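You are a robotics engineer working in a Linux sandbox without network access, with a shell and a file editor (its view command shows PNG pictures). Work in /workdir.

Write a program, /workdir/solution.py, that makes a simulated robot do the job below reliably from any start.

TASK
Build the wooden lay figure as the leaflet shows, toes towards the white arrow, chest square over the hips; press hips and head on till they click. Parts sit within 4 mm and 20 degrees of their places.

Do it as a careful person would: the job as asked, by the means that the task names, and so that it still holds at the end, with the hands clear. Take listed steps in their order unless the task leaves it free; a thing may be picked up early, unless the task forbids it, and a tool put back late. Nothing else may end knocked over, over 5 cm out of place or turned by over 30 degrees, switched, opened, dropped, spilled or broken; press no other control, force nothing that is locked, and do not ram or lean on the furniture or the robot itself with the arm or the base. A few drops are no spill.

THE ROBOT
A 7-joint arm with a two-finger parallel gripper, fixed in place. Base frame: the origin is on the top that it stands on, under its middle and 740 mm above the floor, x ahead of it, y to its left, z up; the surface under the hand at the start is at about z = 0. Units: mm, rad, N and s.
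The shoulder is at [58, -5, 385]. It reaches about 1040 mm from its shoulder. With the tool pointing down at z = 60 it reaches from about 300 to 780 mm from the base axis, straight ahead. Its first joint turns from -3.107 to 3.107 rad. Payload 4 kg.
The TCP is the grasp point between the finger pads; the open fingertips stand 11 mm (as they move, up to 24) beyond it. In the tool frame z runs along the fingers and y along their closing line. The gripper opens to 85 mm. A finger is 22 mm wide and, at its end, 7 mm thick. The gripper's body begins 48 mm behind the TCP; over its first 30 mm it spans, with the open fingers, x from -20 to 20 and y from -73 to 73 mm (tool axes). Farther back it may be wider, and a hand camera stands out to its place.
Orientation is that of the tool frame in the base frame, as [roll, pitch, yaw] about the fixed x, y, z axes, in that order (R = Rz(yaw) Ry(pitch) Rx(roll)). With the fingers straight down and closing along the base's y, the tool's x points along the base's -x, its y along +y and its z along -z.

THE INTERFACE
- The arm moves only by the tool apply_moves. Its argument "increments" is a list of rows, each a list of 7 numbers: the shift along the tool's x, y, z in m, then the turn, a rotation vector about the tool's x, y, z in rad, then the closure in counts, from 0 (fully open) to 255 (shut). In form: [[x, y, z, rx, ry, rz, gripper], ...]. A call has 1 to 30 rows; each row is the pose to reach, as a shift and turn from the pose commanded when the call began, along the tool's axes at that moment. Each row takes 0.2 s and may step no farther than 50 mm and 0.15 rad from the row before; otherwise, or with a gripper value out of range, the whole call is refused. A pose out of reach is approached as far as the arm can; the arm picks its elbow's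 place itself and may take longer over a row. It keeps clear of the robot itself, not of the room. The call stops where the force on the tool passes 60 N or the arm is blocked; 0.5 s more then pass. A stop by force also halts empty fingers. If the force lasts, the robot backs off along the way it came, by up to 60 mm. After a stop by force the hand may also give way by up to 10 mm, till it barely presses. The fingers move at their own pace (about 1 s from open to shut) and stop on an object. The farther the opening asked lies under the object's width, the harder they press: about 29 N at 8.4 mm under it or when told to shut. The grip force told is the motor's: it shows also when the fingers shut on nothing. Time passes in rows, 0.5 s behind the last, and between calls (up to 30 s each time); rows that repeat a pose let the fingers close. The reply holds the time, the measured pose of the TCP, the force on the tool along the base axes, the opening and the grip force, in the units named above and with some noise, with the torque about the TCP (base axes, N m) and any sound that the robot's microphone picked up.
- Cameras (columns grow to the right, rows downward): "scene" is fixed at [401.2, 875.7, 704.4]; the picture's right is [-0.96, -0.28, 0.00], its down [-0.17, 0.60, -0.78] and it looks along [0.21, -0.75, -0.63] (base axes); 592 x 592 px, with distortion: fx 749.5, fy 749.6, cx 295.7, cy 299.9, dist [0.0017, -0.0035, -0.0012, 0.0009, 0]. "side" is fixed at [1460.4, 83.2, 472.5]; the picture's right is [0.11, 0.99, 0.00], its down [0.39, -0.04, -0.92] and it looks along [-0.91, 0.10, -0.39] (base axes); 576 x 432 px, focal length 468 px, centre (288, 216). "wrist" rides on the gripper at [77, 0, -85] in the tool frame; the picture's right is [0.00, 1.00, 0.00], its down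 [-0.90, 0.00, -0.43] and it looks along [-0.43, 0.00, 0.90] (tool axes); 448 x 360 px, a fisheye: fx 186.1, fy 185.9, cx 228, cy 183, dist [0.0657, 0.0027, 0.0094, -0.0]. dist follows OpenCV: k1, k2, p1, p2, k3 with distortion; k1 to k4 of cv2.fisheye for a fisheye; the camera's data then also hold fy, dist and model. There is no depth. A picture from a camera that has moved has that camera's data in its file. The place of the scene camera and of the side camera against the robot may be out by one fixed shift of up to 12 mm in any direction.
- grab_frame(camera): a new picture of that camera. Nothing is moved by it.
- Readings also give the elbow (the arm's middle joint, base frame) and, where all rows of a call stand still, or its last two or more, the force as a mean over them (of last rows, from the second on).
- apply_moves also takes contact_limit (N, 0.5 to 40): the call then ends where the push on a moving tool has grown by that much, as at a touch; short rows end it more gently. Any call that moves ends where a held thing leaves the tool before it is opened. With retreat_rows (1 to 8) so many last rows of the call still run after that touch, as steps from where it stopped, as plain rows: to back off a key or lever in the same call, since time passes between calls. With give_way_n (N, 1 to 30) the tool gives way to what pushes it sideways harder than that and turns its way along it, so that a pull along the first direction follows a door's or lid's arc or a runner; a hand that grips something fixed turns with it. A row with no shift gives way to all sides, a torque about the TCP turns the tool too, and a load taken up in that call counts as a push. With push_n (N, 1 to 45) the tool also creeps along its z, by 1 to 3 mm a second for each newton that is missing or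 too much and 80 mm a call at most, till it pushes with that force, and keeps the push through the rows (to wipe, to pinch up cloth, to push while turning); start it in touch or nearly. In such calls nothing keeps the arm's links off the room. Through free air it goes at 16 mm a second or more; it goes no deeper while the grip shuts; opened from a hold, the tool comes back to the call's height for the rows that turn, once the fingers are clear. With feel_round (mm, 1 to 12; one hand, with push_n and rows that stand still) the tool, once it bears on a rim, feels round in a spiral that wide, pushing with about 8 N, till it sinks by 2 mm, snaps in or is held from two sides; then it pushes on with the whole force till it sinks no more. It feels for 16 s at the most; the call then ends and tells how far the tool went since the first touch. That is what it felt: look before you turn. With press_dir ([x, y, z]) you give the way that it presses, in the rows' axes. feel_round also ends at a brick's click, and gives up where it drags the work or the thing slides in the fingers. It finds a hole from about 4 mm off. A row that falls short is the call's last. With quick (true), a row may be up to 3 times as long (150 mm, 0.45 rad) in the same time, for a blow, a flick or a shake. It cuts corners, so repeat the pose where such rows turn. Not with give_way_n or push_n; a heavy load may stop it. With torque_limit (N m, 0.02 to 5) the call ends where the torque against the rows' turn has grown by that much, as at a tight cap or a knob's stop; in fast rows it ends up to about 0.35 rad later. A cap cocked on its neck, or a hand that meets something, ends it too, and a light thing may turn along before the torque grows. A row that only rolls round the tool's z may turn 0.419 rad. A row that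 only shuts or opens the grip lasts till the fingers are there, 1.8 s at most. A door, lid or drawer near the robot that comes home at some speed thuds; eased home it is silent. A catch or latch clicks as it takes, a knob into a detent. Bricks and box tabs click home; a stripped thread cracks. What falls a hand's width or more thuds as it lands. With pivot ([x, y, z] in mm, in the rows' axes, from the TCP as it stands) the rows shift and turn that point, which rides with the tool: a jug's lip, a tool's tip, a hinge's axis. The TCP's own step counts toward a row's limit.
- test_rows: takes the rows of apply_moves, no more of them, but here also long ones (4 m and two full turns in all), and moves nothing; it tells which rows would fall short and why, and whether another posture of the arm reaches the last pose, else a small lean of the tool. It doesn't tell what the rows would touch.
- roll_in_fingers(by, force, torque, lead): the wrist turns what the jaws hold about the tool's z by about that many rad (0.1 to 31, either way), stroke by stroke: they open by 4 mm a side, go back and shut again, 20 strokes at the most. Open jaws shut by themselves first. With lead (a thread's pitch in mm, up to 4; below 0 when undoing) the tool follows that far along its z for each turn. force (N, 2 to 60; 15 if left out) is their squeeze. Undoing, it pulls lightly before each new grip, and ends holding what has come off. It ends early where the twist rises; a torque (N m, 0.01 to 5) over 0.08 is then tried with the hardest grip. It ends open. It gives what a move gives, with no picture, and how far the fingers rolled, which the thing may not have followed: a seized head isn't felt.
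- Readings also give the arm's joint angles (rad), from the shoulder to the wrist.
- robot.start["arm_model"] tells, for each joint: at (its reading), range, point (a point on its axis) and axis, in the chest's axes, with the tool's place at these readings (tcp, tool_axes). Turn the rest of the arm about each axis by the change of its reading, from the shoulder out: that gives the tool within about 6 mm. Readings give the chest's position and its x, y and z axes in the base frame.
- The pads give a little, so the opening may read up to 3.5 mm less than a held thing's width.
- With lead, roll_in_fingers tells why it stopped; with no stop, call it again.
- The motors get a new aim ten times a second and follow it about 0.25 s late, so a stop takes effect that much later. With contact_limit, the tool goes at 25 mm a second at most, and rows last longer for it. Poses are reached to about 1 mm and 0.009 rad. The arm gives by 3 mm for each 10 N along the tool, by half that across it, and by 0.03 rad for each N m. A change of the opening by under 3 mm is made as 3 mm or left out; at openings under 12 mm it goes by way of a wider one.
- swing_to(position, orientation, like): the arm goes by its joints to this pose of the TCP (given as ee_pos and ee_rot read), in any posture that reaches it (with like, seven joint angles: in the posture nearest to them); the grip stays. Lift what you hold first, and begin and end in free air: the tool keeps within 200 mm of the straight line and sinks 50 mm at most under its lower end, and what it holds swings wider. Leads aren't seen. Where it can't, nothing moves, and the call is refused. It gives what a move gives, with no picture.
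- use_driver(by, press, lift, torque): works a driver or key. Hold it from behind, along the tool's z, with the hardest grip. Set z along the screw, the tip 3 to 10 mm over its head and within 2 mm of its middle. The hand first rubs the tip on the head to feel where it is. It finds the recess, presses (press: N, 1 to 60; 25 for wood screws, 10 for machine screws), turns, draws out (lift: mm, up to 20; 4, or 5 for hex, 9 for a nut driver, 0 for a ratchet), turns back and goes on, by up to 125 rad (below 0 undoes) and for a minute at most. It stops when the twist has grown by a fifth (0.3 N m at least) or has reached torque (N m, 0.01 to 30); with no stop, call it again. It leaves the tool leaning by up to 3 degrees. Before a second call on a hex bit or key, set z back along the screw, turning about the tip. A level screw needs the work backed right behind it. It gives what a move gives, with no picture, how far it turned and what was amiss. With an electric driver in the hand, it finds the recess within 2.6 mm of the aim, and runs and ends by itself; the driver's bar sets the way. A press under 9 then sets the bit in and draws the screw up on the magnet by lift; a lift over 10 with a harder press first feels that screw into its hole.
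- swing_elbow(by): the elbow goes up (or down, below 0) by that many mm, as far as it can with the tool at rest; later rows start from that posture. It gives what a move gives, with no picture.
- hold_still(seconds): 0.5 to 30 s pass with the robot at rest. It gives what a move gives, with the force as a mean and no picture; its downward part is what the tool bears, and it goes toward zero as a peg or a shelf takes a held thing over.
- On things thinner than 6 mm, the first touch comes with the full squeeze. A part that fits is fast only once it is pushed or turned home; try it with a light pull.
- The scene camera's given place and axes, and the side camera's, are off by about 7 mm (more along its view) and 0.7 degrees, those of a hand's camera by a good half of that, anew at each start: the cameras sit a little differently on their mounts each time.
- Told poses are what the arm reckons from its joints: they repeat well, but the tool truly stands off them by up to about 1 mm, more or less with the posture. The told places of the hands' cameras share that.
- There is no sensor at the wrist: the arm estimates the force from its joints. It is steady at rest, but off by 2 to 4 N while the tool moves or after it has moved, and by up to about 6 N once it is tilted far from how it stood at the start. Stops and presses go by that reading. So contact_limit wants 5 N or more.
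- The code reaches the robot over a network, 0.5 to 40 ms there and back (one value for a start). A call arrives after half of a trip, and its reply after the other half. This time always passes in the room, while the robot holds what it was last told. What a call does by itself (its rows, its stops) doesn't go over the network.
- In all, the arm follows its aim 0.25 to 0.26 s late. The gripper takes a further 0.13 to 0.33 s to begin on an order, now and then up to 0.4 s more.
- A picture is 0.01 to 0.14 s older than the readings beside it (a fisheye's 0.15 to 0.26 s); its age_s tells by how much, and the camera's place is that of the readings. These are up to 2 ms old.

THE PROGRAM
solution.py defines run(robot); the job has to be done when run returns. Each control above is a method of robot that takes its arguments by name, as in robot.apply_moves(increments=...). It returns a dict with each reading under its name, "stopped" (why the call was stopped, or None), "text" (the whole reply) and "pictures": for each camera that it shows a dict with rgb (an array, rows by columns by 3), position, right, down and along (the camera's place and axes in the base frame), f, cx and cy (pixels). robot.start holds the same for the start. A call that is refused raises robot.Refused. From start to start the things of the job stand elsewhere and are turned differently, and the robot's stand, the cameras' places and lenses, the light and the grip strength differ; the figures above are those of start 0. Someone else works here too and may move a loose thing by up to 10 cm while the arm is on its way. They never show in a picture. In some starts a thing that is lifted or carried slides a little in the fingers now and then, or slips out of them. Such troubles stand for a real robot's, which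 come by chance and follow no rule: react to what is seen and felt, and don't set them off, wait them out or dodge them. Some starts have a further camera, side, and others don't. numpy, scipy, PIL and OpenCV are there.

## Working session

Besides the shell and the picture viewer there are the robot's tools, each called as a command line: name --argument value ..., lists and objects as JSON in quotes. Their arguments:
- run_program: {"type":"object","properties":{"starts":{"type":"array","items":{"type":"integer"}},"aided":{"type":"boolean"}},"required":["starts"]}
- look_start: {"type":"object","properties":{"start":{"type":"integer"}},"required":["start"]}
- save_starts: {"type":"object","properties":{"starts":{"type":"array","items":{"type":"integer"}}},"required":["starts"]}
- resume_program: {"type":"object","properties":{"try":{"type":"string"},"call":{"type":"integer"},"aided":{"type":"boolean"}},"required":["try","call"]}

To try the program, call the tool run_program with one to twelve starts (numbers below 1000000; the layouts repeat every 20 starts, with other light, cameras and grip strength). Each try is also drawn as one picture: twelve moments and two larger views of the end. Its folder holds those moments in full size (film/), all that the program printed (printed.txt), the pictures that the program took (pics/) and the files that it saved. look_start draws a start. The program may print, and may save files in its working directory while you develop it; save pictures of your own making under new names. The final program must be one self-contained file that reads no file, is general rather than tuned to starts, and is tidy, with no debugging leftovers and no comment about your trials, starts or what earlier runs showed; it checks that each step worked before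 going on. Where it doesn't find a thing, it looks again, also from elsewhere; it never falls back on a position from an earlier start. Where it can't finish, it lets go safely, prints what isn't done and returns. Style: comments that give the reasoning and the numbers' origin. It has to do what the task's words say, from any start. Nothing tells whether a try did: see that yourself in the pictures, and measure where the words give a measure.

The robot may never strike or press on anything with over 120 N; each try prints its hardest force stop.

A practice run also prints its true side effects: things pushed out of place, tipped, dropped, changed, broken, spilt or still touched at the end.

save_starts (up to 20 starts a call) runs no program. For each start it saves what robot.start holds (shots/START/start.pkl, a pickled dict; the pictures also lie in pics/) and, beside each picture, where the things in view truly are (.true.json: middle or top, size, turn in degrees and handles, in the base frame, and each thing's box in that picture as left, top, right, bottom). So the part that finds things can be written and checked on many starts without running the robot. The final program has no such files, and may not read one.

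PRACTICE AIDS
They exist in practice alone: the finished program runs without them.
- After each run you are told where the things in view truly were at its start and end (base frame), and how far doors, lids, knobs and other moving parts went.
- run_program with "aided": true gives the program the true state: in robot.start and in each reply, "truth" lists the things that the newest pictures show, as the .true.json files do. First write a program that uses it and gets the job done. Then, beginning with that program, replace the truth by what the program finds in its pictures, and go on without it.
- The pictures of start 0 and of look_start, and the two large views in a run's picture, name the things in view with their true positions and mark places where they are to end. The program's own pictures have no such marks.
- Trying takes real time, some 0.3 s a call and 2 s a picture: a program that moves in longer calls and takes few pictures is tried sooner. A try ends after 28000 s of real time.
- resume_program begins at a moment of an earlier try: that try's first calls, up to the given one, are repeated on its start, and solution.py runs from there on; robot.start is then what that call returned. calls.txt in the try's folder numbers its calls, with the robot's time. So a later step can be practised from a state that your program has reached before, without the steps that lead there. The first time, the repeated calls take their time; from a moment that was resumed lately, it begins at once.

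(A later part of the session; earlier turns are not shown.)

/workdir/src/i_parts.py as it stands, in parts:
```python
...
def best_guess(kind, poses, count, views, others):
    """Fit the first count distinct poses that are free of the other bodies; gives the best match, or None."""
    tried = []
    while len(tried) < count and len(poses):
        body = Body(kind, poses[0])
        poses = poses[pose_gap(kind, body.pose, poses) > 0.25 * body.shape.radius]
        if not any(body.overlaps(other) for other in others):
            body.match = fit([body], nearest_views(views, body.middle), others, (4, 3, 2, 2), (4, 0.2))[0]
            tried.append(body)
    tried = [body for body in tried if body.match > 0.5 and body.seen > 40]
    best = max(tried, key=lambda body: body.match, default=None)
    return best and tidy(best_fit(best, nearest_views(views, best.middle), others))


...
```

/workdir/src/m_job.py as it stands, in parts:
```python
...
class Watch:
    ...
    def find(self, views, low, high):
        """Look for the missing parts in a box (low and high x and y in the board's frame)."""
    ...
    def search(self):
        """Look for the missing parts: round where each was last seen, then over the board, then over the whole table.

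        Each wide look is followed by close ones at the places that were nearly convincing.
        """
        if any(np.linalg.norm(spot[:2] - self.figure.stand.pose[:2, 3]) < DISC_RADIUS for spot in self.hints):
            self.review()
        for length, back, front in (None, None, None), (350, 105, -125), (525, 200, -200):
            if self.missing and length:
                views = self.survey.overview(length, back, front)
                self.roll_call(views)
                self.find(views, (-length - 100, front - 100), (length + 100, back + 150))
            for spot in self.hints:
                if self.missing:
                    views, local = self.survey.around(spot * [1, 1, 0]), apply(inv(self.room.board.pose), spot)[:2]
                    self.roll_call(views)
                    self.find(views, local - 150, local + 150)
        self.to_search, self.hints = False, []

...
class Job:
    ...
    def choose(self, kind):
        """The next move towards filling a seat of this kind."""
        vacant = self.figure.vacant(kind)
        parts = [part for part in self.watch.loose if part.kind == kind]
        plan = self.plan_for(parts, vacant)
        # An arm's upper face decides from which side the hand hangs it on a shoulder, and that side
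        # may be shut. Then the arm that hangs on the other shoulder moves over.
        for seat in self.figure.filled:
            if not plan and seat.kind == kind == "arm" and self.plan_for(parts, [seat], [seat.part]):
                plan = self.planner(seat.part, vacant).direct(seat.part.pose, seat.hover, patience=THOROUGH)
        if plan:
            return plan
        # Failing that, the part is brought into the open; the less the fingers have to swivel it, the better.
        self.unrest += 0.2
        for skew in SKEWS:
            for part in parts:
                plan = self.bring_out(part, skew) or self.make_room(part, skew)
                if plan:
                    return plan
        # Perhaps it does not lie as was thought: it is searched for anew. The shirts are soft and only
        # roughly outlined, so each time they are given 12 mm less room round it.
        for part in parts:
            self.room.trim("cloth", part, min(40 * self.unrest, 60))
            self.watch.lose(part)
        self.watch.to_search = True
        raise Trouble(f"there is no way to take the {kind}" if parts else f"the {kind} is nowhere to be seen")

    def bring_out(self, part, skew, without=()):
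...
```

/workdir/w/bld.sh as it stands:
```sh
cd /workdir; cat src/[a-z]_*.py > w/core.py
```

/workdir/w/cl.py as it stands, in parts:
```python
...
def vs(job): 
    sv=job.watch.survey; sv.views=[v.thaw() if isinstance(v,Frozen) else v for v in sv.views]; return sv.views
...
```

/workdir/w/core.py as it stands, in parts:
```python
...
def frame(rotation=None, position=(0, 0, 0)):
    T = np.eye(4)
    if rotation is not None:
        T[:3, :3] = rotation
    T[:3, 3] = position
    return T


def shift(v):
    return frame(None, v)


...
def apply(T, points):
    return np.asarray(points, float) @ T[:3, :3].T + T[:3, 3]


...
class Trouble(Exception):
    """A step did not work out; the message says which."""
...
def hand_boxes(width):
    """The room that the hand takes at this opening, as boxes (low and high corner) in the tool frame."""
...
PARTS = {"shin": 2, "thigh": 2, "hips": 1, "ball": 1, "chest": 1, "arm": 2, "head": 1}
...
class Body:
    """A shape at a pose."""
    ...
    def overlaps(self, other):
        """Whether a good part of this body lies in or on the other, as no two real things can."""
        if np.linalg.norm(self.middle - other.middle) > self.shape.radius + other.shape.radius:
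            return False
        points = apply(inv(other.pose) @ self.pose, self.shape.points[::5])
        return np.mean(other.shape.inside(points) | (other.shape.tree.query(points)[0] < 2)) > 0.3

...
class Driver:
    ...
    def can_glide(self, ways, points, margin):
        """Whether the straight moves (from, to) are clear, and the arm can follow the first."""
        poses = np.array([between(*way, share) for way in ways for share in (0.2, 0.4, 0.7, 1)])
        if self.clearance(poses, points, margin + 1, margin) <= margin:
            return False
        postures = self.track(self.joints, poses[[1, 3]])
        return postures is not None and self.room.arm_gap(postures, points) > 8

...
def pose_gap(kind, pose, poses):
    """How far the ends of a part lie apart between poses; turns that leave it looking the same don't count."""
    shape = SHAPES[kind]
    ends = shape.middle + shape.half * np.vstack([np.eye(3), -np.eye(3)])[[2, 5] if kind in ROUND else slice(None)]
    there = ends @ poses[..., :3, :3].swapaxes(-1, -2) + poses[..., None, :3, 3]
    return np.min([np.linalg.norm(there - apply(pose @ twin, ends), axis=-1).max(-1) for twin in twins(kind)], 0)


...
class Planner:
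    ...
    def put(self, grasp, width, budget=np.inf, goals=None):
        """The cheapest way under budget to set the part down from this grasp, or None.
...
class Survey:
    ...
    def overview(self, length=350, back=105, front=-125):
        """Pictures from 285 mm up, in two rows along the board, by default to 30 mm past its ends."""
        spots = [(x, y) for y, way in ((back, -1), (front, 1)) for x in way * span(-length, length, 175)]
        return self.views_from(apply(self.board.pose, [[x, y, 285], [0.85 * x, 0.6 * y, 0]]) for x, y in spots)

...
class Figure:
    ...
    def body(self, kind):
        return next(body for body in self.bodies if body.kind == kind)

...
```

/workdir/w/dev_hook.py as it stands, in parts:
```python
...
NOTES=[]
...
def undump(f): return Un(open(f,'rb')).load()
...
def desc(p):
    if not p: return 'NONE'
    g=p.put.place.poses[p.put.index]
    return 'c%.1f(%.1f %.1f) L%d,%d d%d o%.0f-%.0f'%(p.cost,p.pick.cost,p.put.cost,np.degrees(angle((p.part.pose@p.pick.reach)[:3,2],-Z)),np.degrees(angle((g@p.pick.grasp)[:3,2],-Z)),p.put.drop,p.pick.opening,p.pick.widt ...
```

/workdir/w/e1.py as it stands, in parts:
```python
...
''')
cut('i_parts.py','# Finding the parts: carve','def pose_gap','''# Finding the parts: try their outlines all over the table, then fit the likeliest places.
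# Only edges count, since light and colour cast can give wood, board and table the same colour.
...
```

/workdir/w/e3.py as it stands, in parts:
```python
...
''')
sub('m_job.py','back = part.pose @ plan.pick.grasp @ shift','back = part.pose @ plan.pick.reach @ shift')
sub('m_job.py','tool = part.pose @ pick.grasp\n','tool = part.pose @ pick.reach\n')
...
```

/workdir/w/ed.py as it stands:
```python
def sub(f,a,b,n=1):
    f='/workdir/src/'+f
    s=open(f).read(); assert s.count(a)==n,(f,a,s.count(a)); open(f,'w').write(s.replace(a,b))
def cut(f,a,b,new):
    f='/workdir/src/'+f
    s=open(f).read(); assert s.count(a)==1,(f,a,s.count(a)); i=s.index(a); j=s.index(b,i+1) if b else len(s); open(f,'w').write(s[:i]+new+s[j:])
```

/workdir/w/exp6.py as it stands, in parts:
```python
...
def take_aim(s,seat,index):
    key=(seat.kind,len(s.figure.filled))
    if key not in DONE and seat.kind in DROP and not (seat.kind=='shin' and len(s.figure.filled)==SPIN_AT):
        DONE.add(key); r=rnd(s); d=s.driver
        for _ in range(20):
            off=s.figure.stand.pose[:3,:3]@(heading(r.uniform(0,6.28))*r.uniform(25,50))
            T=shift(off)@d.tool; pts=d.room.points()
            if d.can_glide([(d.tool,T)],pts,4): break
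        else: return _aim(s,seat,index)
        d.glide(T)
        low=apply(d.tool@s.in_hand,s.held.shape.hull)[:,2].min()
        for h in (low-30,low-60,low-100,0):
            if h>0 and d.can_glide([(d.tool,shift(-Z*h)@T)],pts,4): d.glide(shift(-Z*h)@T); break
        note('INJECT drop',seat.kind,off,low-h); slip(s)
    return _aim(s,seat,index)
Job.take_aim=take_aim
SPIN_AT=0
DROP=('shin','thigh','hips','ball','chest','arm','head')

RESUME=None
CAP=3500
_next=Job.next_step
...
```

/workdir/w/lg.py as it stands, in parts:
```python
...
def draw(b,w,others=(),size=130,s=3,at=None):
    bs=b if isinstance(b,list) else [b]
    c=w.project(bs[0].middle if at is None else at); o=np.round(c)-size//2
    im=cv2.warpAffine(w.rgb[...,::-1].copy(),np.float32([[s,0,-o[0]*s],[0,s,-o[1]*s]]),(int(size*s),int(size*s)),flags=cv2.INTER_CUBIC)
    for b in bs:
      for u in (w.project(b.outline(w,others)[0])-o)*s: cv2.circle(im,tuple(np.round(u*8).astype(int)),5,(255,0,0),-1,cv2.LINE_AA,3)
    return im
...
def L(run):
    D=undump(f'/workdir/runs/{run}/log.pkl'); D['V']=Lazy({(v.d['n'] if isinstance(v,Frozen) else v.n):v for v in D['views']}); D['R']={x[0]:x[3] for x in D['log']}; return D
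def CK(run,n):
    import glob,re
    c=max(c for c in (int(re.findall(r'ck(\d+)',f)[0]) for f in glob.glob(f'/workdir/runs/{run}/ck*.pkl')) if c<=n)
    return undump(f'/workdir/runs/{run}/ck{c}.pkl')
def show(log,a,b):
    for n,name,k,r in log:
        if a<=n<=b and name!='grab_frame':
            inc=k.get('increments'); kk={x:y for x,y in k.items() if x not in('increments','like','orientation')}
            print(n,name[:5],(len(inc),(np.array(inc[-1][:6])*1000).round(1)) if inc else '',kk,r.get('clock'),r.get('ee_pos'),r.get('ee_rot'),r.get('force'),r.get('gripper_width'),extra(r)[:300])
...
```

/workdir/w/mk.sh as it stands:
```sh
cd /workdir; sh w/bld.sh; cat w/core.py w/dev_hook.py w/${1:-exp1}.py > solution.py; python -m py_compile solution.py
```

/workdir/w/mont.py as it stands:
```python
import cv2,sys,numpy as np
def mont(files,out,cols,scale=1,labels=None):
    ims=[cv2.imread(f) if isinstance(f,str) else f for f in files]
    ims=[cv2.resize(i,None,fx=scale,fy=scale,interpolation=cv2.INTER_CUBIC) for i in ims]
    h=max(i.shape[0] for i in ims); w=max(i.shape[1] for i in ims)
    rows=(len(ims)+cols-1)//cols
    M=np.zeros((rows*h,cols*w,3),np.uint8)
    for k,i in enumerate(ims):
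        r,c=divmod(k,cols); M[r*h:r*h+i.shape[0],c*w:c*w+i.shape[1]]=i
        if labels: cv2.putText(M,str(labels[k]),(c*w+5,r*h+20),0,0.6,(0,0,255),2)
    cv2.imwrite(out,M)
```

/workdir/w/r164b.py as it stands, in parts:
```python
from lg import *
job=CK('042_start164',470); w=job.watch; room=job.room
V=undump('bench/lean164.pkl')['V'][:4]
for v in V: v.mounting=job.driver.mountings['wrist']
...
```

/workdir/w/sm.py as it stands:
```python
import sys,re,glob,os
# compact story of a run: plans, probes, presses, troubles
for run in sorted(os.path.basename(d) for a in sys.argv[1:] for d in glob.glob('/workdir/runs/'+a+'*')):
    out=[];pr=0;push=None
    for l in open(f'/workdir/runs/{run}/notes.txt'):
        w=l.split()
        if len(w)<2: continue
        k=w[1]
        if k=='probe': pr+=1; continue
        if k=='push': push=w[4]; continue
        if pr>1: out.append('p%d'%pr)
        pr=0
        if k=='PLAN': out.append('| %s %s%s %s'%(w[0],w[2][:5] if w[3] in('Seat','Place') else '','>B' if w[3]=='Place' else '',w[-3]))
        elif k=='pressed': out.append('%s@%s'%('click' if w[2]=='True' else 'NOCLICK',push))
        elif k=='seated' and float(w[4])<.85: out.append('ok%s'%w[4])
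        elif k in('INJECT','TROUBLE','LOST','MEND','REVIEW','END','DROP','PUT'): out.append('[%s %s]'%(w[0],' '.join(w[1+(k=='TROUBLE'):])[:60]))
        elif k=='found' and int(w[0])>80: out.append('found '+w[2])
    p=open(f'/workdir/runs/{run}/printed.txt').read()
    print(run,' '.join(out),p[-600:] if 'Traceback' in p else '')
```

```bash
cd /workdir/w; export OMP_NUM_THREADS=1 OPENBLAS_NUM_THREADS=1; python - <<'EOF'
from ed import *
sub('i_parts.py','''        if not any(body.overlaps(other) for other in others):
''','''        # A level pose on the disc's rim cuts into it, till the fit has tilted it.
        if not any(body.overlaps(other) for other in others if other.kind != "stand"):
''')
sub('i_parts.py','''    tried = [body for body in tried if body.match > 0.5 and body.seen > 40]
''','''    tried = [body for body in tried if body.match > 0.5 and body.seen > 40 and not any(map(body.overlaps, others))]
''')
sub('m_job.py','''        self.watch.to_search = True
        raise Trouble(f"there is no way to take the {kind}" if''','''        self.watch.to_search = True
        self.steps += 4  # a whole search is about that much work
        raise Trouble(f"there is no way to take the {kind}" if''')
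sub('m_job.py','''views = self.survey.overview(length, back, front)
''','''views = self.survey.overview(length + self.driver.random.uniform(0, 60), back, front)
''')
sub('m_job.py','''        Each wide look is followed by close ones at the places that were nearly convincing.
''','''        Each wide look is from new spots, and is followed by close ones at the places that were nearly convincing.
''')
EOF
sh bld.sh; cat > r164c.py <<'EOF'
from lg import *
job=CK('042_start164',470); w=job.watch; room=job.room
V=undump('bench/lean164.pkl')['V'][:4]
for v in V: v.mounting=job.driver.mountings['wrist']
spot=np.array([555,105,0.]); local=apply(inv(room.board.pose),spot)[:2]
w.find(V,local-150,local+150); print(NOTES)
job.steps=0; job.unrest=0.1
t=time.time(); p=job.choose('shin'); print(type(p.put.place).__name__,desc(p),time.time()-t)
EOF
python r164c.py; cat st.py; cat rp.py | head -40
```

```text
['found shin 0.95 [535.55 147.72  26.92] [-0.91  0.18 -0.37]']
Seat c2.4(1.5 0.9) L48,67 d0 o30-18 6.707327604293823
# random shifts and drops: does the planner get the part seated?
from cl import *
from sim2 import setq
rng=np.random.default_rng(int(sys.argv[1])); os.makedirs('st',exist_ok=True)
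files={}
for f in sorted(os.listdir('sv')): files[int(f[:-4])%20]=f
t00=time.time(); k=0
while time.time()-t00<float(sys.argv[2]):
    k+=1; lay=rng.choice(list(files)); job=undump('sv/'+files[lay]); w=job.watch; d=job.driver; w.survey.views=[]; w.survey.scene=None
    job.room.clouds.pop('strip',None)
    if w.missing: continue
    i=rng.choice([0,1,2,3,4,4,5,6,7,8,8,9]); seats=job.figure.seats; kind=seats[i].kind
    for s in seats[:i]:
        c=[p for p in w.loose if p.kind==s.kind]; p=c[rng.integers(len(c))]; w.remove(p)
        v=job.figure.vacant(s.kind); w.seat(p,v[rng.integers(len(v))])
    c=[p for p in w.loose if p.kind==kind]; p=c[rng.integers(len(c))]; w.remove(p); tree=cKDTree(job.room.points(['rim']))
    mode=rng.choice(['shift','drop']); was=p.pose; mid=p.middle
    for _ in range(200):
        if mode=='shift': spot=mid+rng.uniform(30,100)*heading(rng.uniform(0,7)); R=was
        else:
            spot=mid+(job.figure.stand.middle-mid)*rng.random()+np.append(rng.normal(0,45,2),0); rs=rest_poses(kind); R=rs[rng.integers(len(rs))] if kind!='arm' or 1 else rs[0]
        p.pose=turn(Z*rng.uniform(0,7))@R; p.pose=shift((spot-p.middle)*[1,1,0])@p.pose
        cl=p.cloud(); p.pose=shift(Z*-(cl[:,2]-job.room.ground(cl)).min())@p.pose; cl=p.cloud()
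        g=job.room.ground(cl); loc=apply(inv(job.room.board.pose),p.middle)
        if tree.query(cl)[0].min()>3 and g.max()-g.min()<5 and g.max()<8 and loc[1]>-190 and np.linalg.norm(p.middle[:2])<900 and cKDTree(job.room.clouds['cloth'][:,:2]).query(cl[:,:2])[0].min()>4 and loc[1]<170: break
    else: continue
    w.add(tidy(p)); dump(job,f'st/t{sys.argv[1]}.pkl'); out=[]; t0=time.time(); ok=False; at=np.round(p.middle); up=p.pose[2,2]
    want=len(job.figure.filled)+len(c)
    for step in range(8):
        try: pl=job.choose(kind)
        except Trouble as e: out.append('FAIL'); break
        setq(d,d.joints,pl.pick.opening)
        if d.route(pl.pick.posture,300) is None: out.append('NOROUTE')
        w.remove(pl.part); to=isinstance(pl.put.place,Seat)
        if to: w.seat(pl.part,pl.put.place); job.unrest=0
        else: pl.part.pose=pl.put.place.poses[pl.put.index]; w.add(tidy(pl.part))
        out.append('%s%s %.1f'%(pl.part.kind,'' if to else '>B',pl.cost))
        if len(job.figure.filled)==want: ok=True; break
    if not ok or 'NOROUTE' in out: os.rename(f'st/t{sys.argv[1]}.pkl',f'st/f{sys.argv[1]}_{k}.pkl')
    print('ok ' if ok else 'BAD',f'{sys.argv[1]}_{k}',lay,mode,kind,at,'r%d up%.1f %.0fs'%(np.linalg.norm(at[:2]),up,time.time()-t0),' | '.join(out),flush=True)
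# replays the first look of a run from its pictures
from bench import *
import json
def pic(f):
    p=json.load(open(f)); p['rgb']=np.ascontiguousarray(cv2.imread(f[:-4]+'png')[...,::-1]); return p
class Replay(Driver):
    def setup(s,run):
        fs=sorted(glob.glob(f'/workdir/runs/{run}/pics/*_wrist.json'),key=lambda f:int(os.path.basename(f).split('_')[0]))[1:]
        s.files=fs; s.scenef=sorted(glob.glob(f'/workdir/runs/{run}/pics/*_scene.json'))[1]; s.skipped=0
    def glide(s,*a,**k): return False
    def go_to_any(s,choices,tries=12):
        eye=(choices[0][1]@MOUNT)[:3,3]
        return np.linalg.norm(eye-json.load(open(s.files[0]))['position'])<25
    def look(s,camera='wrist'):
        if camera!='wrist': return View(pic(s.scenef),s.mountings[camera])
        s.view=View(pic(s.files.pop(0)),s.mountings[camera],85.0); return s.view
def replay(run):
    n=int(run.split('start')[1]); st=pickle.load(open(f'/workdir/shots/{n%20}/start.pkl','rb'))
    job=Job(Rb(st)); d=job.driver; d.__class__=Replay; d.setup(run)
    job.watch.begin(); d.__class__=Driver; d.view=None
    return job
def truth(n):
    T={}
    for f in glob.glob(f'/workdir/shots/*/pics/*.true.json')+glob.glob(f'/workdir/shots/*/*.true.json'):
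        m=int(f.split('/')[3])
        if m%20==n%20:
            j=json.load(open(f))
            for t in (j if isinstance(j,list) else j.get('things',[])):
                if 'leaflet' in t['name']: return t
def report(n,job):
    w=job.watch; sv=w.survey; cl=job.room.clouds['cloth']
    m=fit([Body('leaflet',sv.leaflet.pose)],sv.views,reaches=(2,),hold=standing)[0]
    near=[(p.kind,int(cKDTree(cl).query(p.cloud())[0].min())) for p in w.loose] if len(cl) else []
    print(n,n%20,len(sv.views),'STRIP' if 'strip' in job.room.clouds else '','leaf %.2f'%m,np.round(sv.leaflet.middle[:2]),'cloth',len(cl),[x for x in near if x[1]<25],[p.kind for p in w.missing],flush=True)
if __name__=='__main__':
    runs={}
    for r in sorted(os.listdir('/workdir/runs')):
        if r[:3] in('016','017','018','019','026','029','030','031'): runs[int(r.split('start')[1])]=r
    for n in sorted(runs)[int(sys.argv[1])::2]:
        if os.path.exists(f'sv/{n}.pkl'): continue
```

```bash
cd /workdir/w; export OMP_NUM_THREADS=1 OPENBLAS_NUM_THREADS=1; cat cl.py | head -20; cat > reg.py <<'EOF'
from cl import *
ns=sorted((int(f[:-4]) for f in os.listdir('sv')),key=lambda n:(n%20,n))
for n in ns[::2]:
    job=undump(f'sv/{n}.pkl'); w=job.watch; V=vs(job); old=w.loose; oldm=[p.kind for p in w.missing]
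    w.loose=[]; w.missing=[Body(k,job.room.board.pose) for k,c in PARTS.items() for _ in range(c)]
    t=time.time(); w.find(V[3:],(-450,-225),(450,225))
    bad=[(p.kind,round(float(min([pose_gap(p.kind,p.pose,q.pose) for q in old if q.kind==p.kind]+[999])),1),round(float(p.match),2)) for p in w.loose]
    print(n,'%.0fs'%(time.time()-t),'missing',[p.kind for p in w.missing],oldm,[b for b in bad if b[1]>3],flush=True)
EOF
nohup nice python reg.py > o1.txt 2>&1 &
python - <<'EOF'
s=open('exp6.py').read()
s=s.replace("r.uniform(25,50)","r.uniform(35,70)").replace("SPIN_AT=0","SPIN_AT=1").replace("DROP=('shin','thigh','hips','ball','chest','arm','head')","DROP=('chest','arm','head')").replace("CAP=3500","CAP=1700")
s=s.replace("for h in (low-30,low-60,low-100,0):","for h in (low-40,low-70,low-100,low-140,low-180,0):").replace("d.can_glide([(d.tool,shift(-Z*h)@T)],pts,4)","d.can_glide([(d.tool,shift(-Z*h)@T)],pts,2)")
open('exp6.py','w').write(s)
EOF
sh mk.sh exp6
```

```text
from rp import *
def vs(job): 
    sv=job.watch.survey; sv.views=[v.thaw() if isinstance(v,Frozen) else v for v in sv.views]; return sv.views
def tile(job,kind,k=3):
    V=vs(job)[3:]; cl=job.room.clouds['cloth']
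    p=min((p for p in job.watch.loose if p.kind==kind),key=lambda p:cKDTree(cl).query(p.middle)[0])
    V=sorted((v for v in V if v.shows(p.middle[None],12)[0]),key=lambda v:np.linalg.norm(v.eye-p.middle))[:k]; out=[]
    for v in V:
        c=np.round(v.project(p.middle)); s=2.2; o=c-70; M=np.float32([[s,0,-o[0]*s],[0,s,-o[1]*s]])
        im=cv2.warpAffine(v.rgb[...,::-1].copy(),M,(308,308),flags=cv2.INTER_CUBIC)
        y=cv2.warpAffine(np.uint8(yellow_map(v)),M,(308,308))
        cv2.drawContours(im,cv2.findContours(y,cv2.RETR_LIST,cv2.CHAIN_APPROX_NONE)[0],-1,(255,0,0),1)
        out.append(im)
    return out
if __name__=='__main__':
    rows=[np.hstack(tile(undump(f'sv/{n}.pkl'),k,4)) for n,k in((159,'hips'),(125,'hips'),(128,'hips'))]
    W=max(r.shape[1] for r in rows)
    cv2.imwrite('a.png',np.vstack([np.pad(r,((0,0),(0,W-r.shape[1]),(0,0))) for r in rows]))
```

run_program --starts '[181,182,196]' --aided true

```text
start 181: the program ran to its end; ended at 2042 s after 1312 calls; force stops 0; side effects: none; picture: runs/043_start181/film.png
truly, at the start (base frame, mm): figure shin middle [497.0, 239.0, 40.0], turned 127.0 degrees; figure thigh middle [440.0, 76.0, 37.0], turned 155.0 degrees; figure shin middle [364.0, 539.0, 40.0], turned 65.0 degrees; figure thigh middle [635.0, 445.0, 28.0], turned 83.0 degrees; figure waist ball middle [490.0, 154.0, 17.0], turned 33.0 degrees; figure chest middle [613.0, 320.0, 34.0], turned 132.0 degrees; figure arm middle [604.0, 633.0, 15.0], turned 60.0 degrees; figure arm middle [424.0, 549.0, 15.0], turned 80.0 degrees; figure hips middle [372.0, 148.0, 16.0], turned -99.0 degrees; figure head middle [500.0, 585.0, 21.0], turned -151.0 degrees; lay figure leaflet middle [170.0, 358.0, 133.0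], turned 85.0 degrees; figure stand middle [465.0, 370.0, 80.0], turned 90.0 degrees; lay figure board middle [485.0, 370.0, 55.0], turned 90.0 degrees
truly, at the end (base frame, mm): figure shin middle [476.0, 358.0, 56.0], turned 90.0 degrees; figure thigh middle [465.0, 358.0, 115.0], turned -71.0 degrees; figure shin middle [476.0, 384.0, 56.0], turned 92.0 degrees; figure thigh middle [465.0, 383.0, 115.0], turned -86.0 degrees; figure waist ball middle [465.0, 370.0, 179.0], turned 150.0 degrees; figure chest middle [465.0, 371.0, 212.0], turned 90.0 degrees; figure arm middle [465.0, 341.0, 196.0], turned -91.0 degrees; figure arm middle [465.0, 400.0, 196.0], turned 89.0 degrees; figure hips middle [465.0, 370.0, 194.0], turned 90.0 degrees; figure head middle [464.0, 371.0, 260.0], turned -47.0 degrees; lay figure leaflet middle [170.0, 358.0, 133.0], turned 85.0 degrees; figure stand middle [465.0, 370.0, 80.0], turned 90.0 degrees; lay figure board middle [485.0, 370.0, 55.0], turned 90.0 degrees
Setback: the shin slipped out of the fingers.
Setback: the chest slipped out of the fingers.
Setback: the arm slipped out of the fingers.
Setback: the arm slipped out of the fingers.
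Setback: the head slipped out of the fingers.
The figure is built.
2395 1980

start 182: the program ran to its end; ended at 2401 s after 1481 calls; force stops 0; side effects: none; picture: runs/043_start182/film.png
truly, at the start (base frame, mm): figure shin middle [385.0, 111.0, 40.0], turned -171.0 degrees; figure thigh middle [420.0, 188.0, 37.0], turned 48.0 degrees; figure shin middle [373.0, 243.0, 40.0], turned -29.0 degrees; figure thigh middle [357.0, 534.0, 37.0], turned 53.0 degrees; figure waist ball middle [585.0, 40.0, 12.0], turned 143.0 degrees; figure chest middle [571.0, 447.0, 34.0], turned -107.0 degrees; figure arm middle [653.0, 567.0, 6.0], turned 176.0 degrees; figure arm middle [454.0, 542.0, 15.0], turned 100.0 degrees; figure hips middle [485.0, 244.0, 19.0], turned -134.0 degrees; figure head middle [502.0, 680.0, 21.0], turned -36.0 degrees; yellow t-shirt middle [314.0, -101.0, 32.0], its own corners (two of the hem, then the upper outer ends) [[300.0, -16.0, 2.0], [318.0, -93.0, 1.0], [216.0, -149.0, 1.0], [388.0, -44.0, 1.0]], the middle of its top edge [287.0, -191.0, 2.0], 21% lying open
truly, at the end (base frame, mm): figure shin middle [476.0, 384.0, 56.0], turned 88.0 degrees; figure thigh middle [465.0, 385.0, 115.0], turned -15.0 degrees; figure shin middle [475.0, 359.0, 56.0], turned 91.0 degrees; figure thigh middle [466.0, 359.0, 115.0], turned 145.0 degrees; figure waist ball middle [466.0, 371.0, 179.0], turned -44.0 degrees; figure chest middle [465.0, 372.0, 212.0], turned -87.0 degrees; figure arm middle [464.0, 401.0, 196.0], turned 91.0 degrees; figure arm middle [467.0, 342.0, 196.0], turned -86.0 degrees; figure hips middle [465.0, 371.0, 194.0], turned 91.0 degrees; figure head middle [465.0, 372.0, 260.0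], turned -74.0 degrees; lay figure leaflet middle [192.0, 359.0, 133.0], turned 87.0 degrees; figure stand middle [465.0, 371.0, 80.0], turned 91.0 degrees; lay figure board middle [485.0, 370.0, 55.0], turned 90.0 degrees
Setback: the shin slipped out of the fingers.
Setback: the chest slipped out of the fingers.
Setback: the chest does not lie as was thought.
Setback: something has been moved.
Setback: the arm does not lie as was thought.
Setback: the arm slipped out of the fingers.
Setback: the arm does not lie as was thought.
Setback: the arm does not lie as was thought.
Setback: something has been moved.
Setback: the arm slipped out of the fingers.
Setback: the head slipped out of the fingers.
The figure is built.
2831 2247

start 196: the program ran to its end; ended at 2429 s after 1737 calls; force stops 0; side effects: none; picture: runs/043_start196/film.png
truly, at the start (base frame, mm): figure shin middle [583.0, 147.0, 40.0], turned -36.0 degrees; figure thigh middle [602.0, 57.0, 37.0], turned 163.0 degrees; figure shin middle [528.0, 515.0, 40.0], turned -155.0 degrees; figure thigh middle [586.0, 492.0, 37.0], turned -65.0 degrees; figure waist ball middle [530.0, 147.0, 17.0], turned -103.0 degrees; figure chest middle [585.0, 338.0, 34.0], turned -174.0 degrees; figure arm middle [308.0, 666.0, 6.0], turned -6.0 degrees; figure arm middle [401.0, 680.0, 15.0], turned 16.0 degrees; figure hips middle [620.0, 229.0, 14.0], turned -107.0 degrees; figure head middle [475.0, 633.0, 21.0], turned 147.0 degrees; figure stand middle [465.0, 370.0, 80.0], turned 90.0 degrees; lay figure board middle [485.0, 370.0, 55.0], turned 90.0 degrees; lay figure leaflet middle [181.0, 363.0, 133.0], turned 100.0 degrees; yellow t-shirt middle [314.0, -101.0, 32.0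], its own corners (two of the hem, then the upper outer ends) [[300.0, -16.0, 2.0], [318.0, -93.0, 1.0], [216.0, -149.0, 1.0], [388.0, -44.0, 1.0]], the middle of its top edge [287.0, -191.0, 2.0], 21% lying open; red hand wheel middle [459.0, 248.0, -179.0], turned 180.0 degrees
truly, at the end (base frame, mm): figure shin middle [476.0, 358.0, 56.0], turned 92.0 degrees; figure thigh middle [466.0, 357.0, 115.0], turned -30.0 degrees; figure shin middle [476.0, 383.0, 56.0], turned 91.0 degrees; figure thigh middle [465.0, 382.0, 115.0], turned 123.0 degrees; figure waist ball middle [466.0, 370.0, 179.0], turned 153.0 degrees; figure chest middle [466.0, 370.0, 212.0], turned 87.0 degrees; figure arm middle [467.0, 399.0, 196.0], turned 88.0 degrees; figure arm middle [567.0, 372.0, 15.0], turned -124.0 degrees; figure hips middle [465.0, 370.0, 194.0], turned 90.0 degrees; figure head middle [474.0, 635.0, 22.0], turned 135.0 degrees; lay figure leaflet middle [181.0, 363.0, 133.0], turned 100.0 degrees; figure stand middle [465.0, 370.0, 80.0], turned 90.0 degrees
Setback: the shin slipped out of the fingers.
Setback: the shin slipped out of the fingers.
Setback: the chest slipped out of the fingers.
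Setback: the fingers did not get hold of the chest.
Setback: the fingers did not get hold of the chest.
Setback: the fingers did not get hold of the chest.
Setback: the fingers did not get hold of the chest.
Setback: the fingers did not get hold of the chest.
Setback: the fingers did not get hold of the chest.
Setback: the fingers did not get hold of the chest.
Setback: the fingers did not get hold of the chest.
Setback: the fingers did not get hold of the chest.
Setback: the fingers did not get hold of the chest.
Setback: the fingers did not get hold of the chest.
Setback: the fingers did not get hold of the chest.
Setback: the fingers did not get hold of the chest.
Setback: the fingers did not get hold of the chest.
Setback: the fingers did not get hold of the chest.
Setback: the fingers did not get hold of the chest.
Setback: the fingers did not get hold of the chest.
Setback: the fingers did not get hold of the chest.
Setback: the fingers did not get hold of the chest.
Setback: the fingers did not get hold of the chest.
Setback: the fingers did not get hold of the chest.
Setback: the fingers did not get hold of the chest.
Setback: the fingers did not get hold of the chest.
Setback: the fingers did not get hold of the chest.
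Setback: the fingers did not get hold of the chest.
Setback: the fingers did not get hold of the chest.
Setback: the fingers did not get hold of the chest.
Setback: the fingers did not get hold of the chest.
Setback: the fingers did not get hold of the chest.
Setback: the fingers did not get hold of the chest.
Setback: the fingers did not get hold of the chest.
Setback: the fingers did not get hold of the chest.
Setback: the fingers did not get hold of the chest.
Setback: the fingers did not get hold of the chest.
Setback: the fingers did not get hold of the chest.
Setback: the fingers did not get hold of the chest.
Setback: the arm slipped out of the fingers.
Setback: the arm slipped out of the fingers.
Not done: arm not put on; head not put on.
2854 2283
```

```bash
cd /workdir; cat w/o1.txt | awk '$0 !~ /missing \[\] \[\] \[\]/' ; wc -l w/o1.txt; python w/sm.py 043 | cut -c1-2600 | sed 's/the fingers did not get hold of the chest/NOHOLD/g'; grep -n "take chest\| at \|width\|PLAN chest\|found chest" runs/043_start196/notes.txt | awk -F: '{print $2}' | awk '$1>540' | head -70 | cut -c1-150
```

```text
93 27s missing [] [] [('arm', 3.9, 0.93)]
133 28s missing [] [] [('ball', 9.6, 0.94)]
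41 w/o1.txt
043_start181 | 65 shin L22,22 | 114 shin>B L0,0 | 145 shin L22,22 [190 INJECT spin 2.1] [193 LOST shin] [193 the shin slipped out of the fingers] [214 REVIEW 4] [214 MEND shin 0.0 132.34 False True] | 214 shin>B L29,29 | 245 shin L22,22 | 294 thigh L0,0 | 347 thigh L15,14 | 397 hips>B L3,6 | 424 hips L46,52 click@10.5 | 486 ball L1,0 | 542 chest L0,0 [571 INJECT drop chest [-57.8 4.41 -0. ] 180.0] [574 LOST chest] [574 the chest slipped out of the fingers] found chest | 590 chest>B L37,12 | 621 chest L35,45 p3 | 679 arm>B L6,6 | 713 arm L58,30 [741 INJECT drop arm [-24.47 36.82 0. ] 40.0] [744 LOST arm] [744 the arm slipped out of the fingers] found arm | 771 arm>B L3,1 | 800 arm L58,30 | 850 arm L9,7 p2 | 916 arm>B L36,30 | 947 arm L58,30 [973 INJECT drop arm [-54.48 12.72 0. ] 40.0] [976 LOST arm] [976 the arm slipped out of the fingers] found arm | 996 arm>B L14,1 | 1027 arm L58,30 [1076 MEND arm 0.0 8.41 False False] | 1076  L39,39 [1106 MEND chest 0.0 -6.06 False False] | 1106  L0,0 | 1136 head>B L22,22 | 1165 head L15,60 [1192 INJECT drop head [69.16 10.65 -0. ] 40.0] [1195 LOST head] [1195 the head slipped out of the fingers] found head | 1214 head L15,90 click@12.1 [1309 REVIEW 5] [1309 END] 
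043_start182 | 62 shin L22,22 | 113 shin>B L6,7 | 142 shin L22,22 [187 INJECT spin 2.1] [190 LOST shin] [190 the shin slipped out of the fingers] [211 REVIEW 4] [211 MEND shin 0.0 130.24 False True] | 211 shin>B L29,29 | 242 shin L22,22 | 291 thigh L0,0 ok0.84 | 342 thigh L0,0 | 394 hips>B L4,1 | 423 hips L46,52 click@9.9 | 483 ball L7,29 | 536 chest L8,7 [563 INJECT drop chest [-8.3 46.19 0. ] 180.0] [566 LOST chest] [566 the chest slipped out of the fingers] [588 REVIEW 6] found chest | 606 chest>B L5,5 [623 the chest does not lie as was thought] | 623 chest>B L28,13 | 653 chest>B L53,47 [659 LOST chest] [659 something has been moved] found chest | 674 chest>B L37,62 | 705 chest L57,22 p2 [764 MEND chest 0.0 -3.47 False False] | 764  L0,0 | 792 arm>B L8,8 [808 LOST arm] [808 the arm does not lie as was thought] found arm | 822 arm>B L1,1 | 851 arm L58,30 [881 INJECT drop arm [ 37.45 -15.02 0. ] 180.0] [884 LOST arm] [884 the arm slipped out of the fingers] [912 REVIEW 5] found arm | 932 arm L44,45 | 985 arm L9,7 p2 p2 | 1057 arm>B L45,46 [1073 the arm does not lie as was thought] | 1073 arm>B L38,38 [1087 the arm does not lie as was thought] | 1087 arm>B L38,38 | 1116 arm L54,37 [1122 LOST arm] [1122 something has been moved] found arm | 1137 arm L58,30 [1165 INJECT drop arm [ 5.85 47.28 0. ] 40.0] [1168 LOST arm] [1168 the arm slipped out of the fingers] found arm | 1184 arm L59,30 | 1238 head>B L45,45 | 1271 head L15,60 [1297 INJECT drop head [ 31.65 -32.97 0. ] 285.3] [1300 LOST head] [1300 the head slipped out of the fingers] [1329 REVIEW 5] found head | 1386 head L5,67 click@5.1 ok0.74 [1478 REVIEW 5] [1478 END] 
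043_start196 | 63 shin L23,22 [84 LOST shin] [84 the shin slipped out of the fingers] found shin | 97 shin L22,22 | 147 shin L29,29 [195 INJECT spin -2.1] [198 LOST shin] [198 the shin slipped out of the fingers] [219 REVIEW 4] [219 MEND shin 0.0 -104.38 False True] | 219 shin>B L22,22 [245 MEND shin 0.0 -104.38 False True] | 245 shin>B L29,29 | 270 shin L22,22 | 326 shin L22,22 | 375 thigh L7,7 | 427 thigh L15,14 | 481 hips L40,52 click@10.1 | 540 ball L2,0 | 593 chest L0,0 [619 INJECT drop chest [ 20.22 -42.27 0. ] 180.0] [622 LOST chest] [622 the chest slipped out of the fingers] [646 REVIEW 6] found chest | 660 chest L21,60 [679 NOHOLD] | 679 chest L28,52 [697 NOHOLD] | 697 chest L21,60 [715 NOHOLD] | 715 chest L28,52 [733 NOHOLD] | 733 chest L28,52 [751 NOHOLD] | 751 chest L28,52 [769 NOHOLD] | 769 chest L28,52 [787 NOHOLD] | 787 chest L28,52 [805 NOHOLD] | 805 chest L28,52 [823 NOHOLD] | 823 chest L28,52 [841 NOHOLD] | 841 chest L28,52 [859 NOHOLD] | 859 chest L20,60 [877 NOHOLD] | 877 chest L28,52 [895 NOHOLD] | 895 chest L20,60 [913 NOHOLD] | 913 chest L28,52 [931 NOHOLD] | 931 chest L28,52 [949 NOHOLD] | 949 chest L20,60 [967 NOHOLD] | 967 chest L28,52 [985 NOHOLD] | 985 chest L28,52 [1003 NOHOLD] | 1003 chest L20,60 [1023 NOHOLD] | 1023 chest L28,52 [1043 NOHOLD] | 1043 chest L28,52 [1061 NOHOLD] | 1061 chest L20,60 [1079 NOHOLD] | 1079 chest L28,52 [1097 NOHOLD] | 1097 chest L27,52 [1115 NOHOLD] | 1115 chest L28,52 [1133 NOHOLD] | 1133 chest L28,52 [1151 NOHOLD] | 1151 chest L28,52 [1169 NOHOLD] | 1169 chest L20,60 [1187 NOHOLD] | 1187 chest L13,67
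560  at None [ 0.4  -0.21 -0.69] [ 0.18 -0.12 -0.02]
562  width 26.4 26.6 26.3 [ 0.2   0.09 -0.19] [ 0.18 -0.12 -0.02]
593 PLAN chest Seat c0.0(0.0 0.0) L0,0 d0 o47-35
607 take chest 3 1.0 [ 0.34 -0.37  0.21] [-0.25 -0.53 -0.09]
609  at None [-0.4   0.1   0.24] [ 0.23  0.23 -0.17]
611  width 34.4 34.6 26.2 [-0.4   0.    0.34] [ 0.11 -0.3  -0.17]
660 found chest 0.94 [526.67 273.    24.06] [-0.01 -0.99  0.15]
660 PLAN chest Seat c2.7(1.6 1.1) L21,60 d0 o63-58
675 take chest 3 0.84 [-0.21 -0.33  0.84] [ 1.37 -0.72  0.53]
677  at stopped in row 2
677  width 63.2 57.8 0.7 [2.32 0.18 5.54] [-0.11 -0.17 -0.11]
679 PLAN chest Seat c2.6(2.1 0.4) L28,52 d0 o63-58
693 take chest 3 0.85 [-0.32 -0.03 -0.12] [ 0.3   0.2  -0.17]
695  at None [2.68 0.17 5.42] [-0.52 -0.41  0.27]
695  width 63.6 57.8 1.2 [2.68 0.17 5.42] [-0.52 -0.41  0.27]
697 PLAN chest Seat c2.9(1.7 1.2) L21,60 d0 o63-58
711 take chest 3 0.8 [ 0.34 -0.13  0.35] [-0.28  0.05  0.04]
713  at stopped in row 2
713  width 63.2 57.8 0.4 [1.74 0.61 5.81] [0.02 0.06 0.17]
715 PLAN chest Seat c3.1(2.2 0.8) L28,52 d0 o63-58
729 take chest 3 0.85 [-0.03 -0.17 -0.51] [-0.23 -0.49  0.14]
731  at stopped in row 2
731  width 63.2 57.8 0.7 [2.52 0.14 5.55] [ 0.09 -0.09 -0.08]
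733 PLAN chest Seat c2.8(2.3 0.4) L28,52 d0 o63-58
747 take chest 3 0.86 [0.13 0.34 0.07] [ 0.46  0.   -0.23]
749  at None [2.22 0.37 5.05] [-0.55 -0.36  0.17]
749  width 63.6 57.8 1.7 [2.22 0.37 5.05] [-0.55 -0.36  0.17]
751 PLAN chest Seat c3.1(2.4 0.6) L28,52 d0 o63-58
765 take chest 3 0.87 [-0.29  0.16  0.04] [ 0.11  0.24 -0.13]
767  at stopped in row 2
767  width 63.2 57.8 0.6 [2.79 0.06 5.88] [-0.22 -0.25  0.21]
769 PLAN chest Seat c3.0(2.1 0.9) L28,52 d0 o63-58
783 take chest 3 0.88 [ 0.16 -0.44  0.1 ] [-0.45 -0.03  0.44]
785  at stopped in row 2
785  width 63.2 57.8 0.6 [ 2.85 -0.03  5.6 ] [-0.21 -0.1   0.13]
787 PLAN chest Seat c2.9(2.3 0.6) L28,52 d0 o63-58
801 take chest 3 0.87 [-0.06  0.02 -0.09] [-0.21 -0.07  0.21]
803  at stopped in row 2
803  width 63.2 57.8 0.3 [ 2.65 -0.01  5.67] [-0.15  0.01 -0.22]
805 PLAN chest Seat c3.2(2.0 1.2) L28,52 d0 o63-58
819 take chest 3 0.89 [-0.47  0.56 -0.35] [ 0.64 -0.11 -0.76]
821  at stopped in row 2
821  width 63.2 57.8 0.5 [ 3.15 -0.02  6.44] [-0.06  0.02  0.02]
823 PLAN chest Seat c3.4(2.2 1.2) L28,52 d0 o63-58
837 take chest 3 0.88 [ 0.39 -0.48  0.41] [-0.28  0.21  0.41]
839  at stopped in row 2
839  width 63.2 57.8 0.5 [2.57 0.34 5.66] [-0.21 -0.13  0.07]
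841 PLAN chest Seat c3.0(2.3 0.7) L28,52 d0 o63-58
855 take chest 3 0.87 [ 0.06  0.3  -0.17] [ 0.57 -0.19 -0.44]
857  at stopped in row 2
857  width 63.2 57.8 0.4 [2.75 0.12 6.11] [-0.18  0.06 -0.06]
859 PLAN chest Seat c3.2(2.1 1.0) L20,60 d0 o63-58
873 take chest 3 0.86 [-0.16  0.45 -0.09] [ 0.32  0.03 -0.17]
875  at stopped in row 2
875  width 63.2 57.8 0.2 [2.76 0.38 6.68] [-0.01 -0.23  0.3 ]
877 PLAN chest Seat c2.6(2.1 0.5) L28,52 d0 o63-58
891 take chest 3 0.87 [ 0.19 -0.72  0.23] [-0.71 -0.1   0.64]
893  at stopped in row 2
893  width 63.2 57.8 0.5 [2.55 0.52 6.02] [-0.06  0.27  0.08]
895 PLAN chest Seat c3.4(2.1 1.4) L20,60 d0 o63-58
909 take chest 3 0.85 [ 0.12 -0.16  0.09] [-0.36 -0.02 -0.01]
911  at stopped in row 2
911  width 63.2 57.8 0.4 [2.89 0.04 8.62] [-0.18  0.21  0.03]
913 PLAN chest Seat c3.1(2.3 0.8) L28,52 d0 o63-58
927 take chest 3 0.89 [-0.35  0.37 -0.41] [ 0.55  0.05 -0.46]
929  at stopped in row 2
929  width 63.2 57.8 0.1 [3.01 0.11 6.07] [-0.09 -0.15  0.03]
931 PLAN chest Seat c3.7(2.6 1.1) L28,52 d0 o63-58
945 take chest 3 0.85 [-0.03  0.07  0.08] [-0.27  0.12  0.05]
947  at stopped in row 2
```

```bash
cd /workdir/w; export OMP_NUM_THREADS=1 OPENBLAS_NUM_THREADS=1; cat > r196.py <<'EOF'
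from lg import *
D=L('043_start196'); job=CK('043_start196',697); w=job.watch
ch=[p for p in w.loose if p.kind=='chest'][0]; print(ch.pose)
ns=[n for n in D['V'] if 646<n<694]; print(ns)
ims=[draw(ch,D['V'][n],size=110,s=3) for n in ns[:4]+ns[-4:]]
cv2.imwrite('a.png',np.vstack([np.hstack(ims[:4]),np.hstack(ims[4:])]))
show(D['log'],694,697)
EOF
python r196.py | cut -c1-260; awk '$1>=1187 && $1<1260' ../runs/043_start196/notes.txt | cut -c1-150 | head -30
```

```text
[[  0.05   0.16   0.99 501.44]
 [ -1.     0.05   0.04 271.65]
 [ -0.04  -0.99   0.16  21.09]
 [  0.     0.     0.     1.  ]]
[649, 652, 657, 660, 665, 669, 672, 675, 683, 687, 690, 693]
694 apply (1, array([ 0.6,  1. ,  0.2,  5.5, -3.8, -0.8])) {} 995.0 [568.6, 271.6, 76.9] [-3.1, 0.494, 0.071] [-1.1, -1.2, 1.5] 62.8 
695 apply (2, array([-0.,  0., 45.,  0.,  0., -0.])) {'contact_limit': 8} 997.4 [549.5, 273.1, 42.8] [-3.105, 0.489, 0.072] [1.5, -1.7, 7.5] 63.6 
696 apply (1, array([0., 0., 0., 0., 0., 0.])) {} 998.1 [549.4, 273.2, 42.7] [-3.107, 0.489, 0.071] [1.4, -2.1, 7.8] 63.6 
697 apply (2, array([  0.5,   0.7, -39. ,  10.6,  -6.6,  -0.1])) {} 999.0 [566.0, 271.1, 71.7] [-3.084, 0.505, 0.075] [-0.7, -2.0, -0.1] 62.8 
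1187 TROUBLE the fingers did not get hold of the chest 
1187 PLAN chest Seat c3.7(1.4 2.3) L13,67 d0 o63-58
1201 take chest 3 0.83 [ 0.06 -0.43  0.49] [0.32 0.57 0.08]
1203  at stopped in row 2: the force on the tool changed by as much as was asked; the commanded pose now lies on the row's line, as far along as the t
1203  width 62.8 57.8 0.1 [1.76 0.64 9.07] [-0.2   0.    0.06]
1205 TROUBLE the fingers did not get hold of the chest 
1205 PLAN chest Seat c3.8(2.0 1.8) L21,60 d0 o63-58
1219 take chest 3 0.84 [0.54 0.04 0.19] [-0.19 -0.27 -0.07]
1221  at stopped in row 2: the force on the tool changed by as much as was asked; the commanded pose now lies on the row's line, as far along as the t
1221  width 63.2 57.8 0.2 [2.18 0.01 5.66] [ 0.04  0.04 -0.04]
1223 TROUBLE the fingers did not get hold of the chest 
1223 PLAN chest Seat c3.6(2.0 1.6) L20,60 d0 o63-58
1237 take chest 3 0.86 [-0.48  0.27 -0.16] [ 0.14  0.19 -0.04]
1239  at stopped in row 2: the force on the tool changed by as much as was asked; the commanded pose now lies on the row's line, as far along as the t
1239  width 63.2 57.8 0.5 [1.87 0.07 6.42] [-0.29 -0.11 -0.11]
1241 TROUBLE the fingers did not get hold of the chest 
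1241 PLAN chest Seat c3.0(2.4 0.6) L28,52 d0 o63-58
1255 take chest 3 0.87 [ 0.52 -0.17  0.01] [-0.09 -0.4  -0.07]
1257  at stopped in row 2: the force on the tool changed by as much as was asked; the commanded pose now lies on the row's line, as far along as the t
1257  width 63.2 57.8 0.1 [ 2.63 -0.23  5.63] [-0.34  0.01  0.08]
1259 TROUBLE the fingers did not get hold of the chest 
1259 PLAN chest Seat c3.3(2.3 1.1) L28,52 d0 o63-58
```

View /workdir/w/a.png

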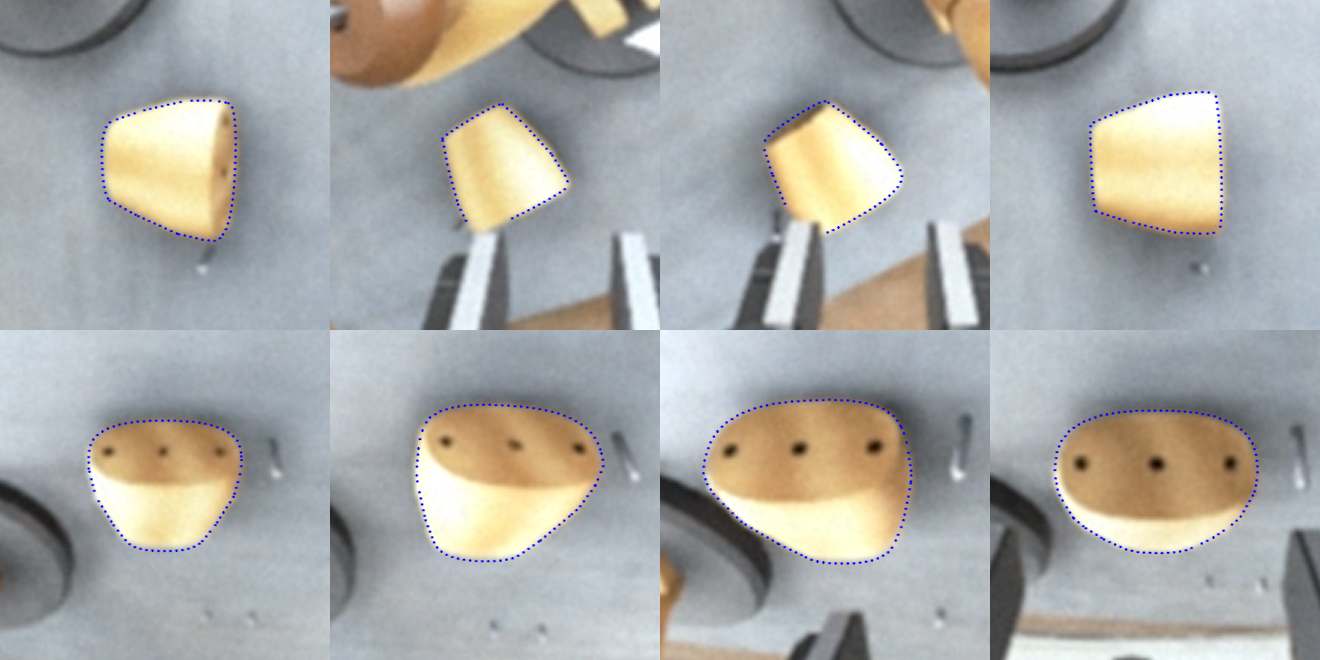

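```bash
cd /workdir/w; export OMP_NUM_THREADS=1 OPENBLAS_NUM_THREADS=1; grep -n "def hand_boxes" -B16 -A22 ../src/*.py | cut -d- -f3- | cut -c1-130; cat > r196b.py <<'EOF'
from lg import *
D=L('043_start196'); job=CK('043_start196',697); w=job.watch; sv=w.survey
top=apply(sv.pins.pose,[-140,-60,31.]); print(top, sv.board.pose)
ns=[649,660,683,687,690,693]
ims=[draw(sv.pins,D['V'][n],size=40,s=5.5,at=top-8*Z) for n in ns]
cv2.imwrite('a.png',np.hstack(ims))
r=D['R'][695]; T=frame(Rotation.from_euler('xyz',r['ee_rot']).as_matrix(),r['ee_pos'])
print('pin top in tool',apply(inv(T),top)); print(hand_boxes(63.6)[:6])
EOF
python r196b.py
```

```text
def finger_tip(width):
    """How far the fingertips stand beyond the TCP: they swing on 57 mm links, from 11 (open) to 24 mm."""
    return np.sqrt(57.15 ** 2 - (width / 2 - 4.9) ** 2) - 32.8


def finger_boxes(width, links):
    """Both fingers at this opening, with these boxes for the palm and links of one side."""
    h, tip = width / 2, finger_tip(width)
    half = [([-11, h, tip - 20], [11, h + 7.5, tip]),
            ([-11, h, tip - 38], [11, h + 13, tip - 20]),
            ([-14, h, tip - 52], [14, h + 26, tip - 38]), *links]
    return np.array(half + [([a[0], -b[1], a[2]], [b[0], -a[1], b[2]]) for a, b in half], float)


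@functools.lru_cache(maxsize=None)
../src/b_kin.py:98:def hand_boxes(width):
    """The room that the hand takes at this opening, as boxes (low and high corner) in the tool frame."""
    outer = width / 2 + 31
    links = [([-20, 0, -105], [20, max(outer, 60), -48]), ([-20, width / 4, -48], [20, outer, finger_tip(width) - 48])]
    body = [([-41, -41, -175], [41, 41, -74]),  # the gripper's housing and the wrist
            ([-60, -20, -112], [-35, 20, -64]),  # a box opposite the camera
            ([35, -17, -120], [100, 17, -80]),  # the camera on its bracket
            ([35, -47, -185], [80, 47, -135])]  # the arm's own camera housing
    return np.concatenate([finger_boxes(width, links), body])


@functools.lru_cache(maxsize=None)
def sight_boxes(width):
    """What of the hand stands in its camera's way; it is slimmer than the room that is kept for it."""
    outer = width / 2 + 31
    return finger_boxes(width, [([-16, 0, -105], [16, max(outer, 60), -54]),
                                ([-20, 0.42 * width - 1, -54], [20, outer, finger_tip(width) - 48])])


def box_gap(points, boxes):
    """Distance of each point from the nearest box, negative inside."""
    out = np.abs(points[..., None, :] - boxes.mean(1)) - (boxes[:, 1] - boxes[:, 0]) / 2
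    return (np.linalg.norm(np.maximum(out, 0), axis=-1) + np.minimum(out.max(-1), 0)).min(-1)
[545.75 230.59  30.42] [[ -0.    -1.    -0.   485.68]
 [  1.    -0.     0.   370.54]
 [ -0.    -0.     1.    -0.65]
 [  0.     0.     0.     1.  ]]
pin top in tool [-0.19 42.62 12.57]
[[[ -11.     31.8    -2.38]
  [  11.     39.3    17.62]]

 [[ -11.     31.8   -20.38]
  [  11.     44.8    -2.38]]

 [[ -14.     31.8   -34.38]
  [  14.     57.8   -20.38]]

 [[ -20.      0.   -105.  ]
  [  20.     62.8   -48.  ]]

 [[ -20.     15.9   -48.  ]
  [  20.     62.8   -30.38]]

 [[ -11.    -39.3    -2.38]
  [  11.    -31.8    17.62]]]
```

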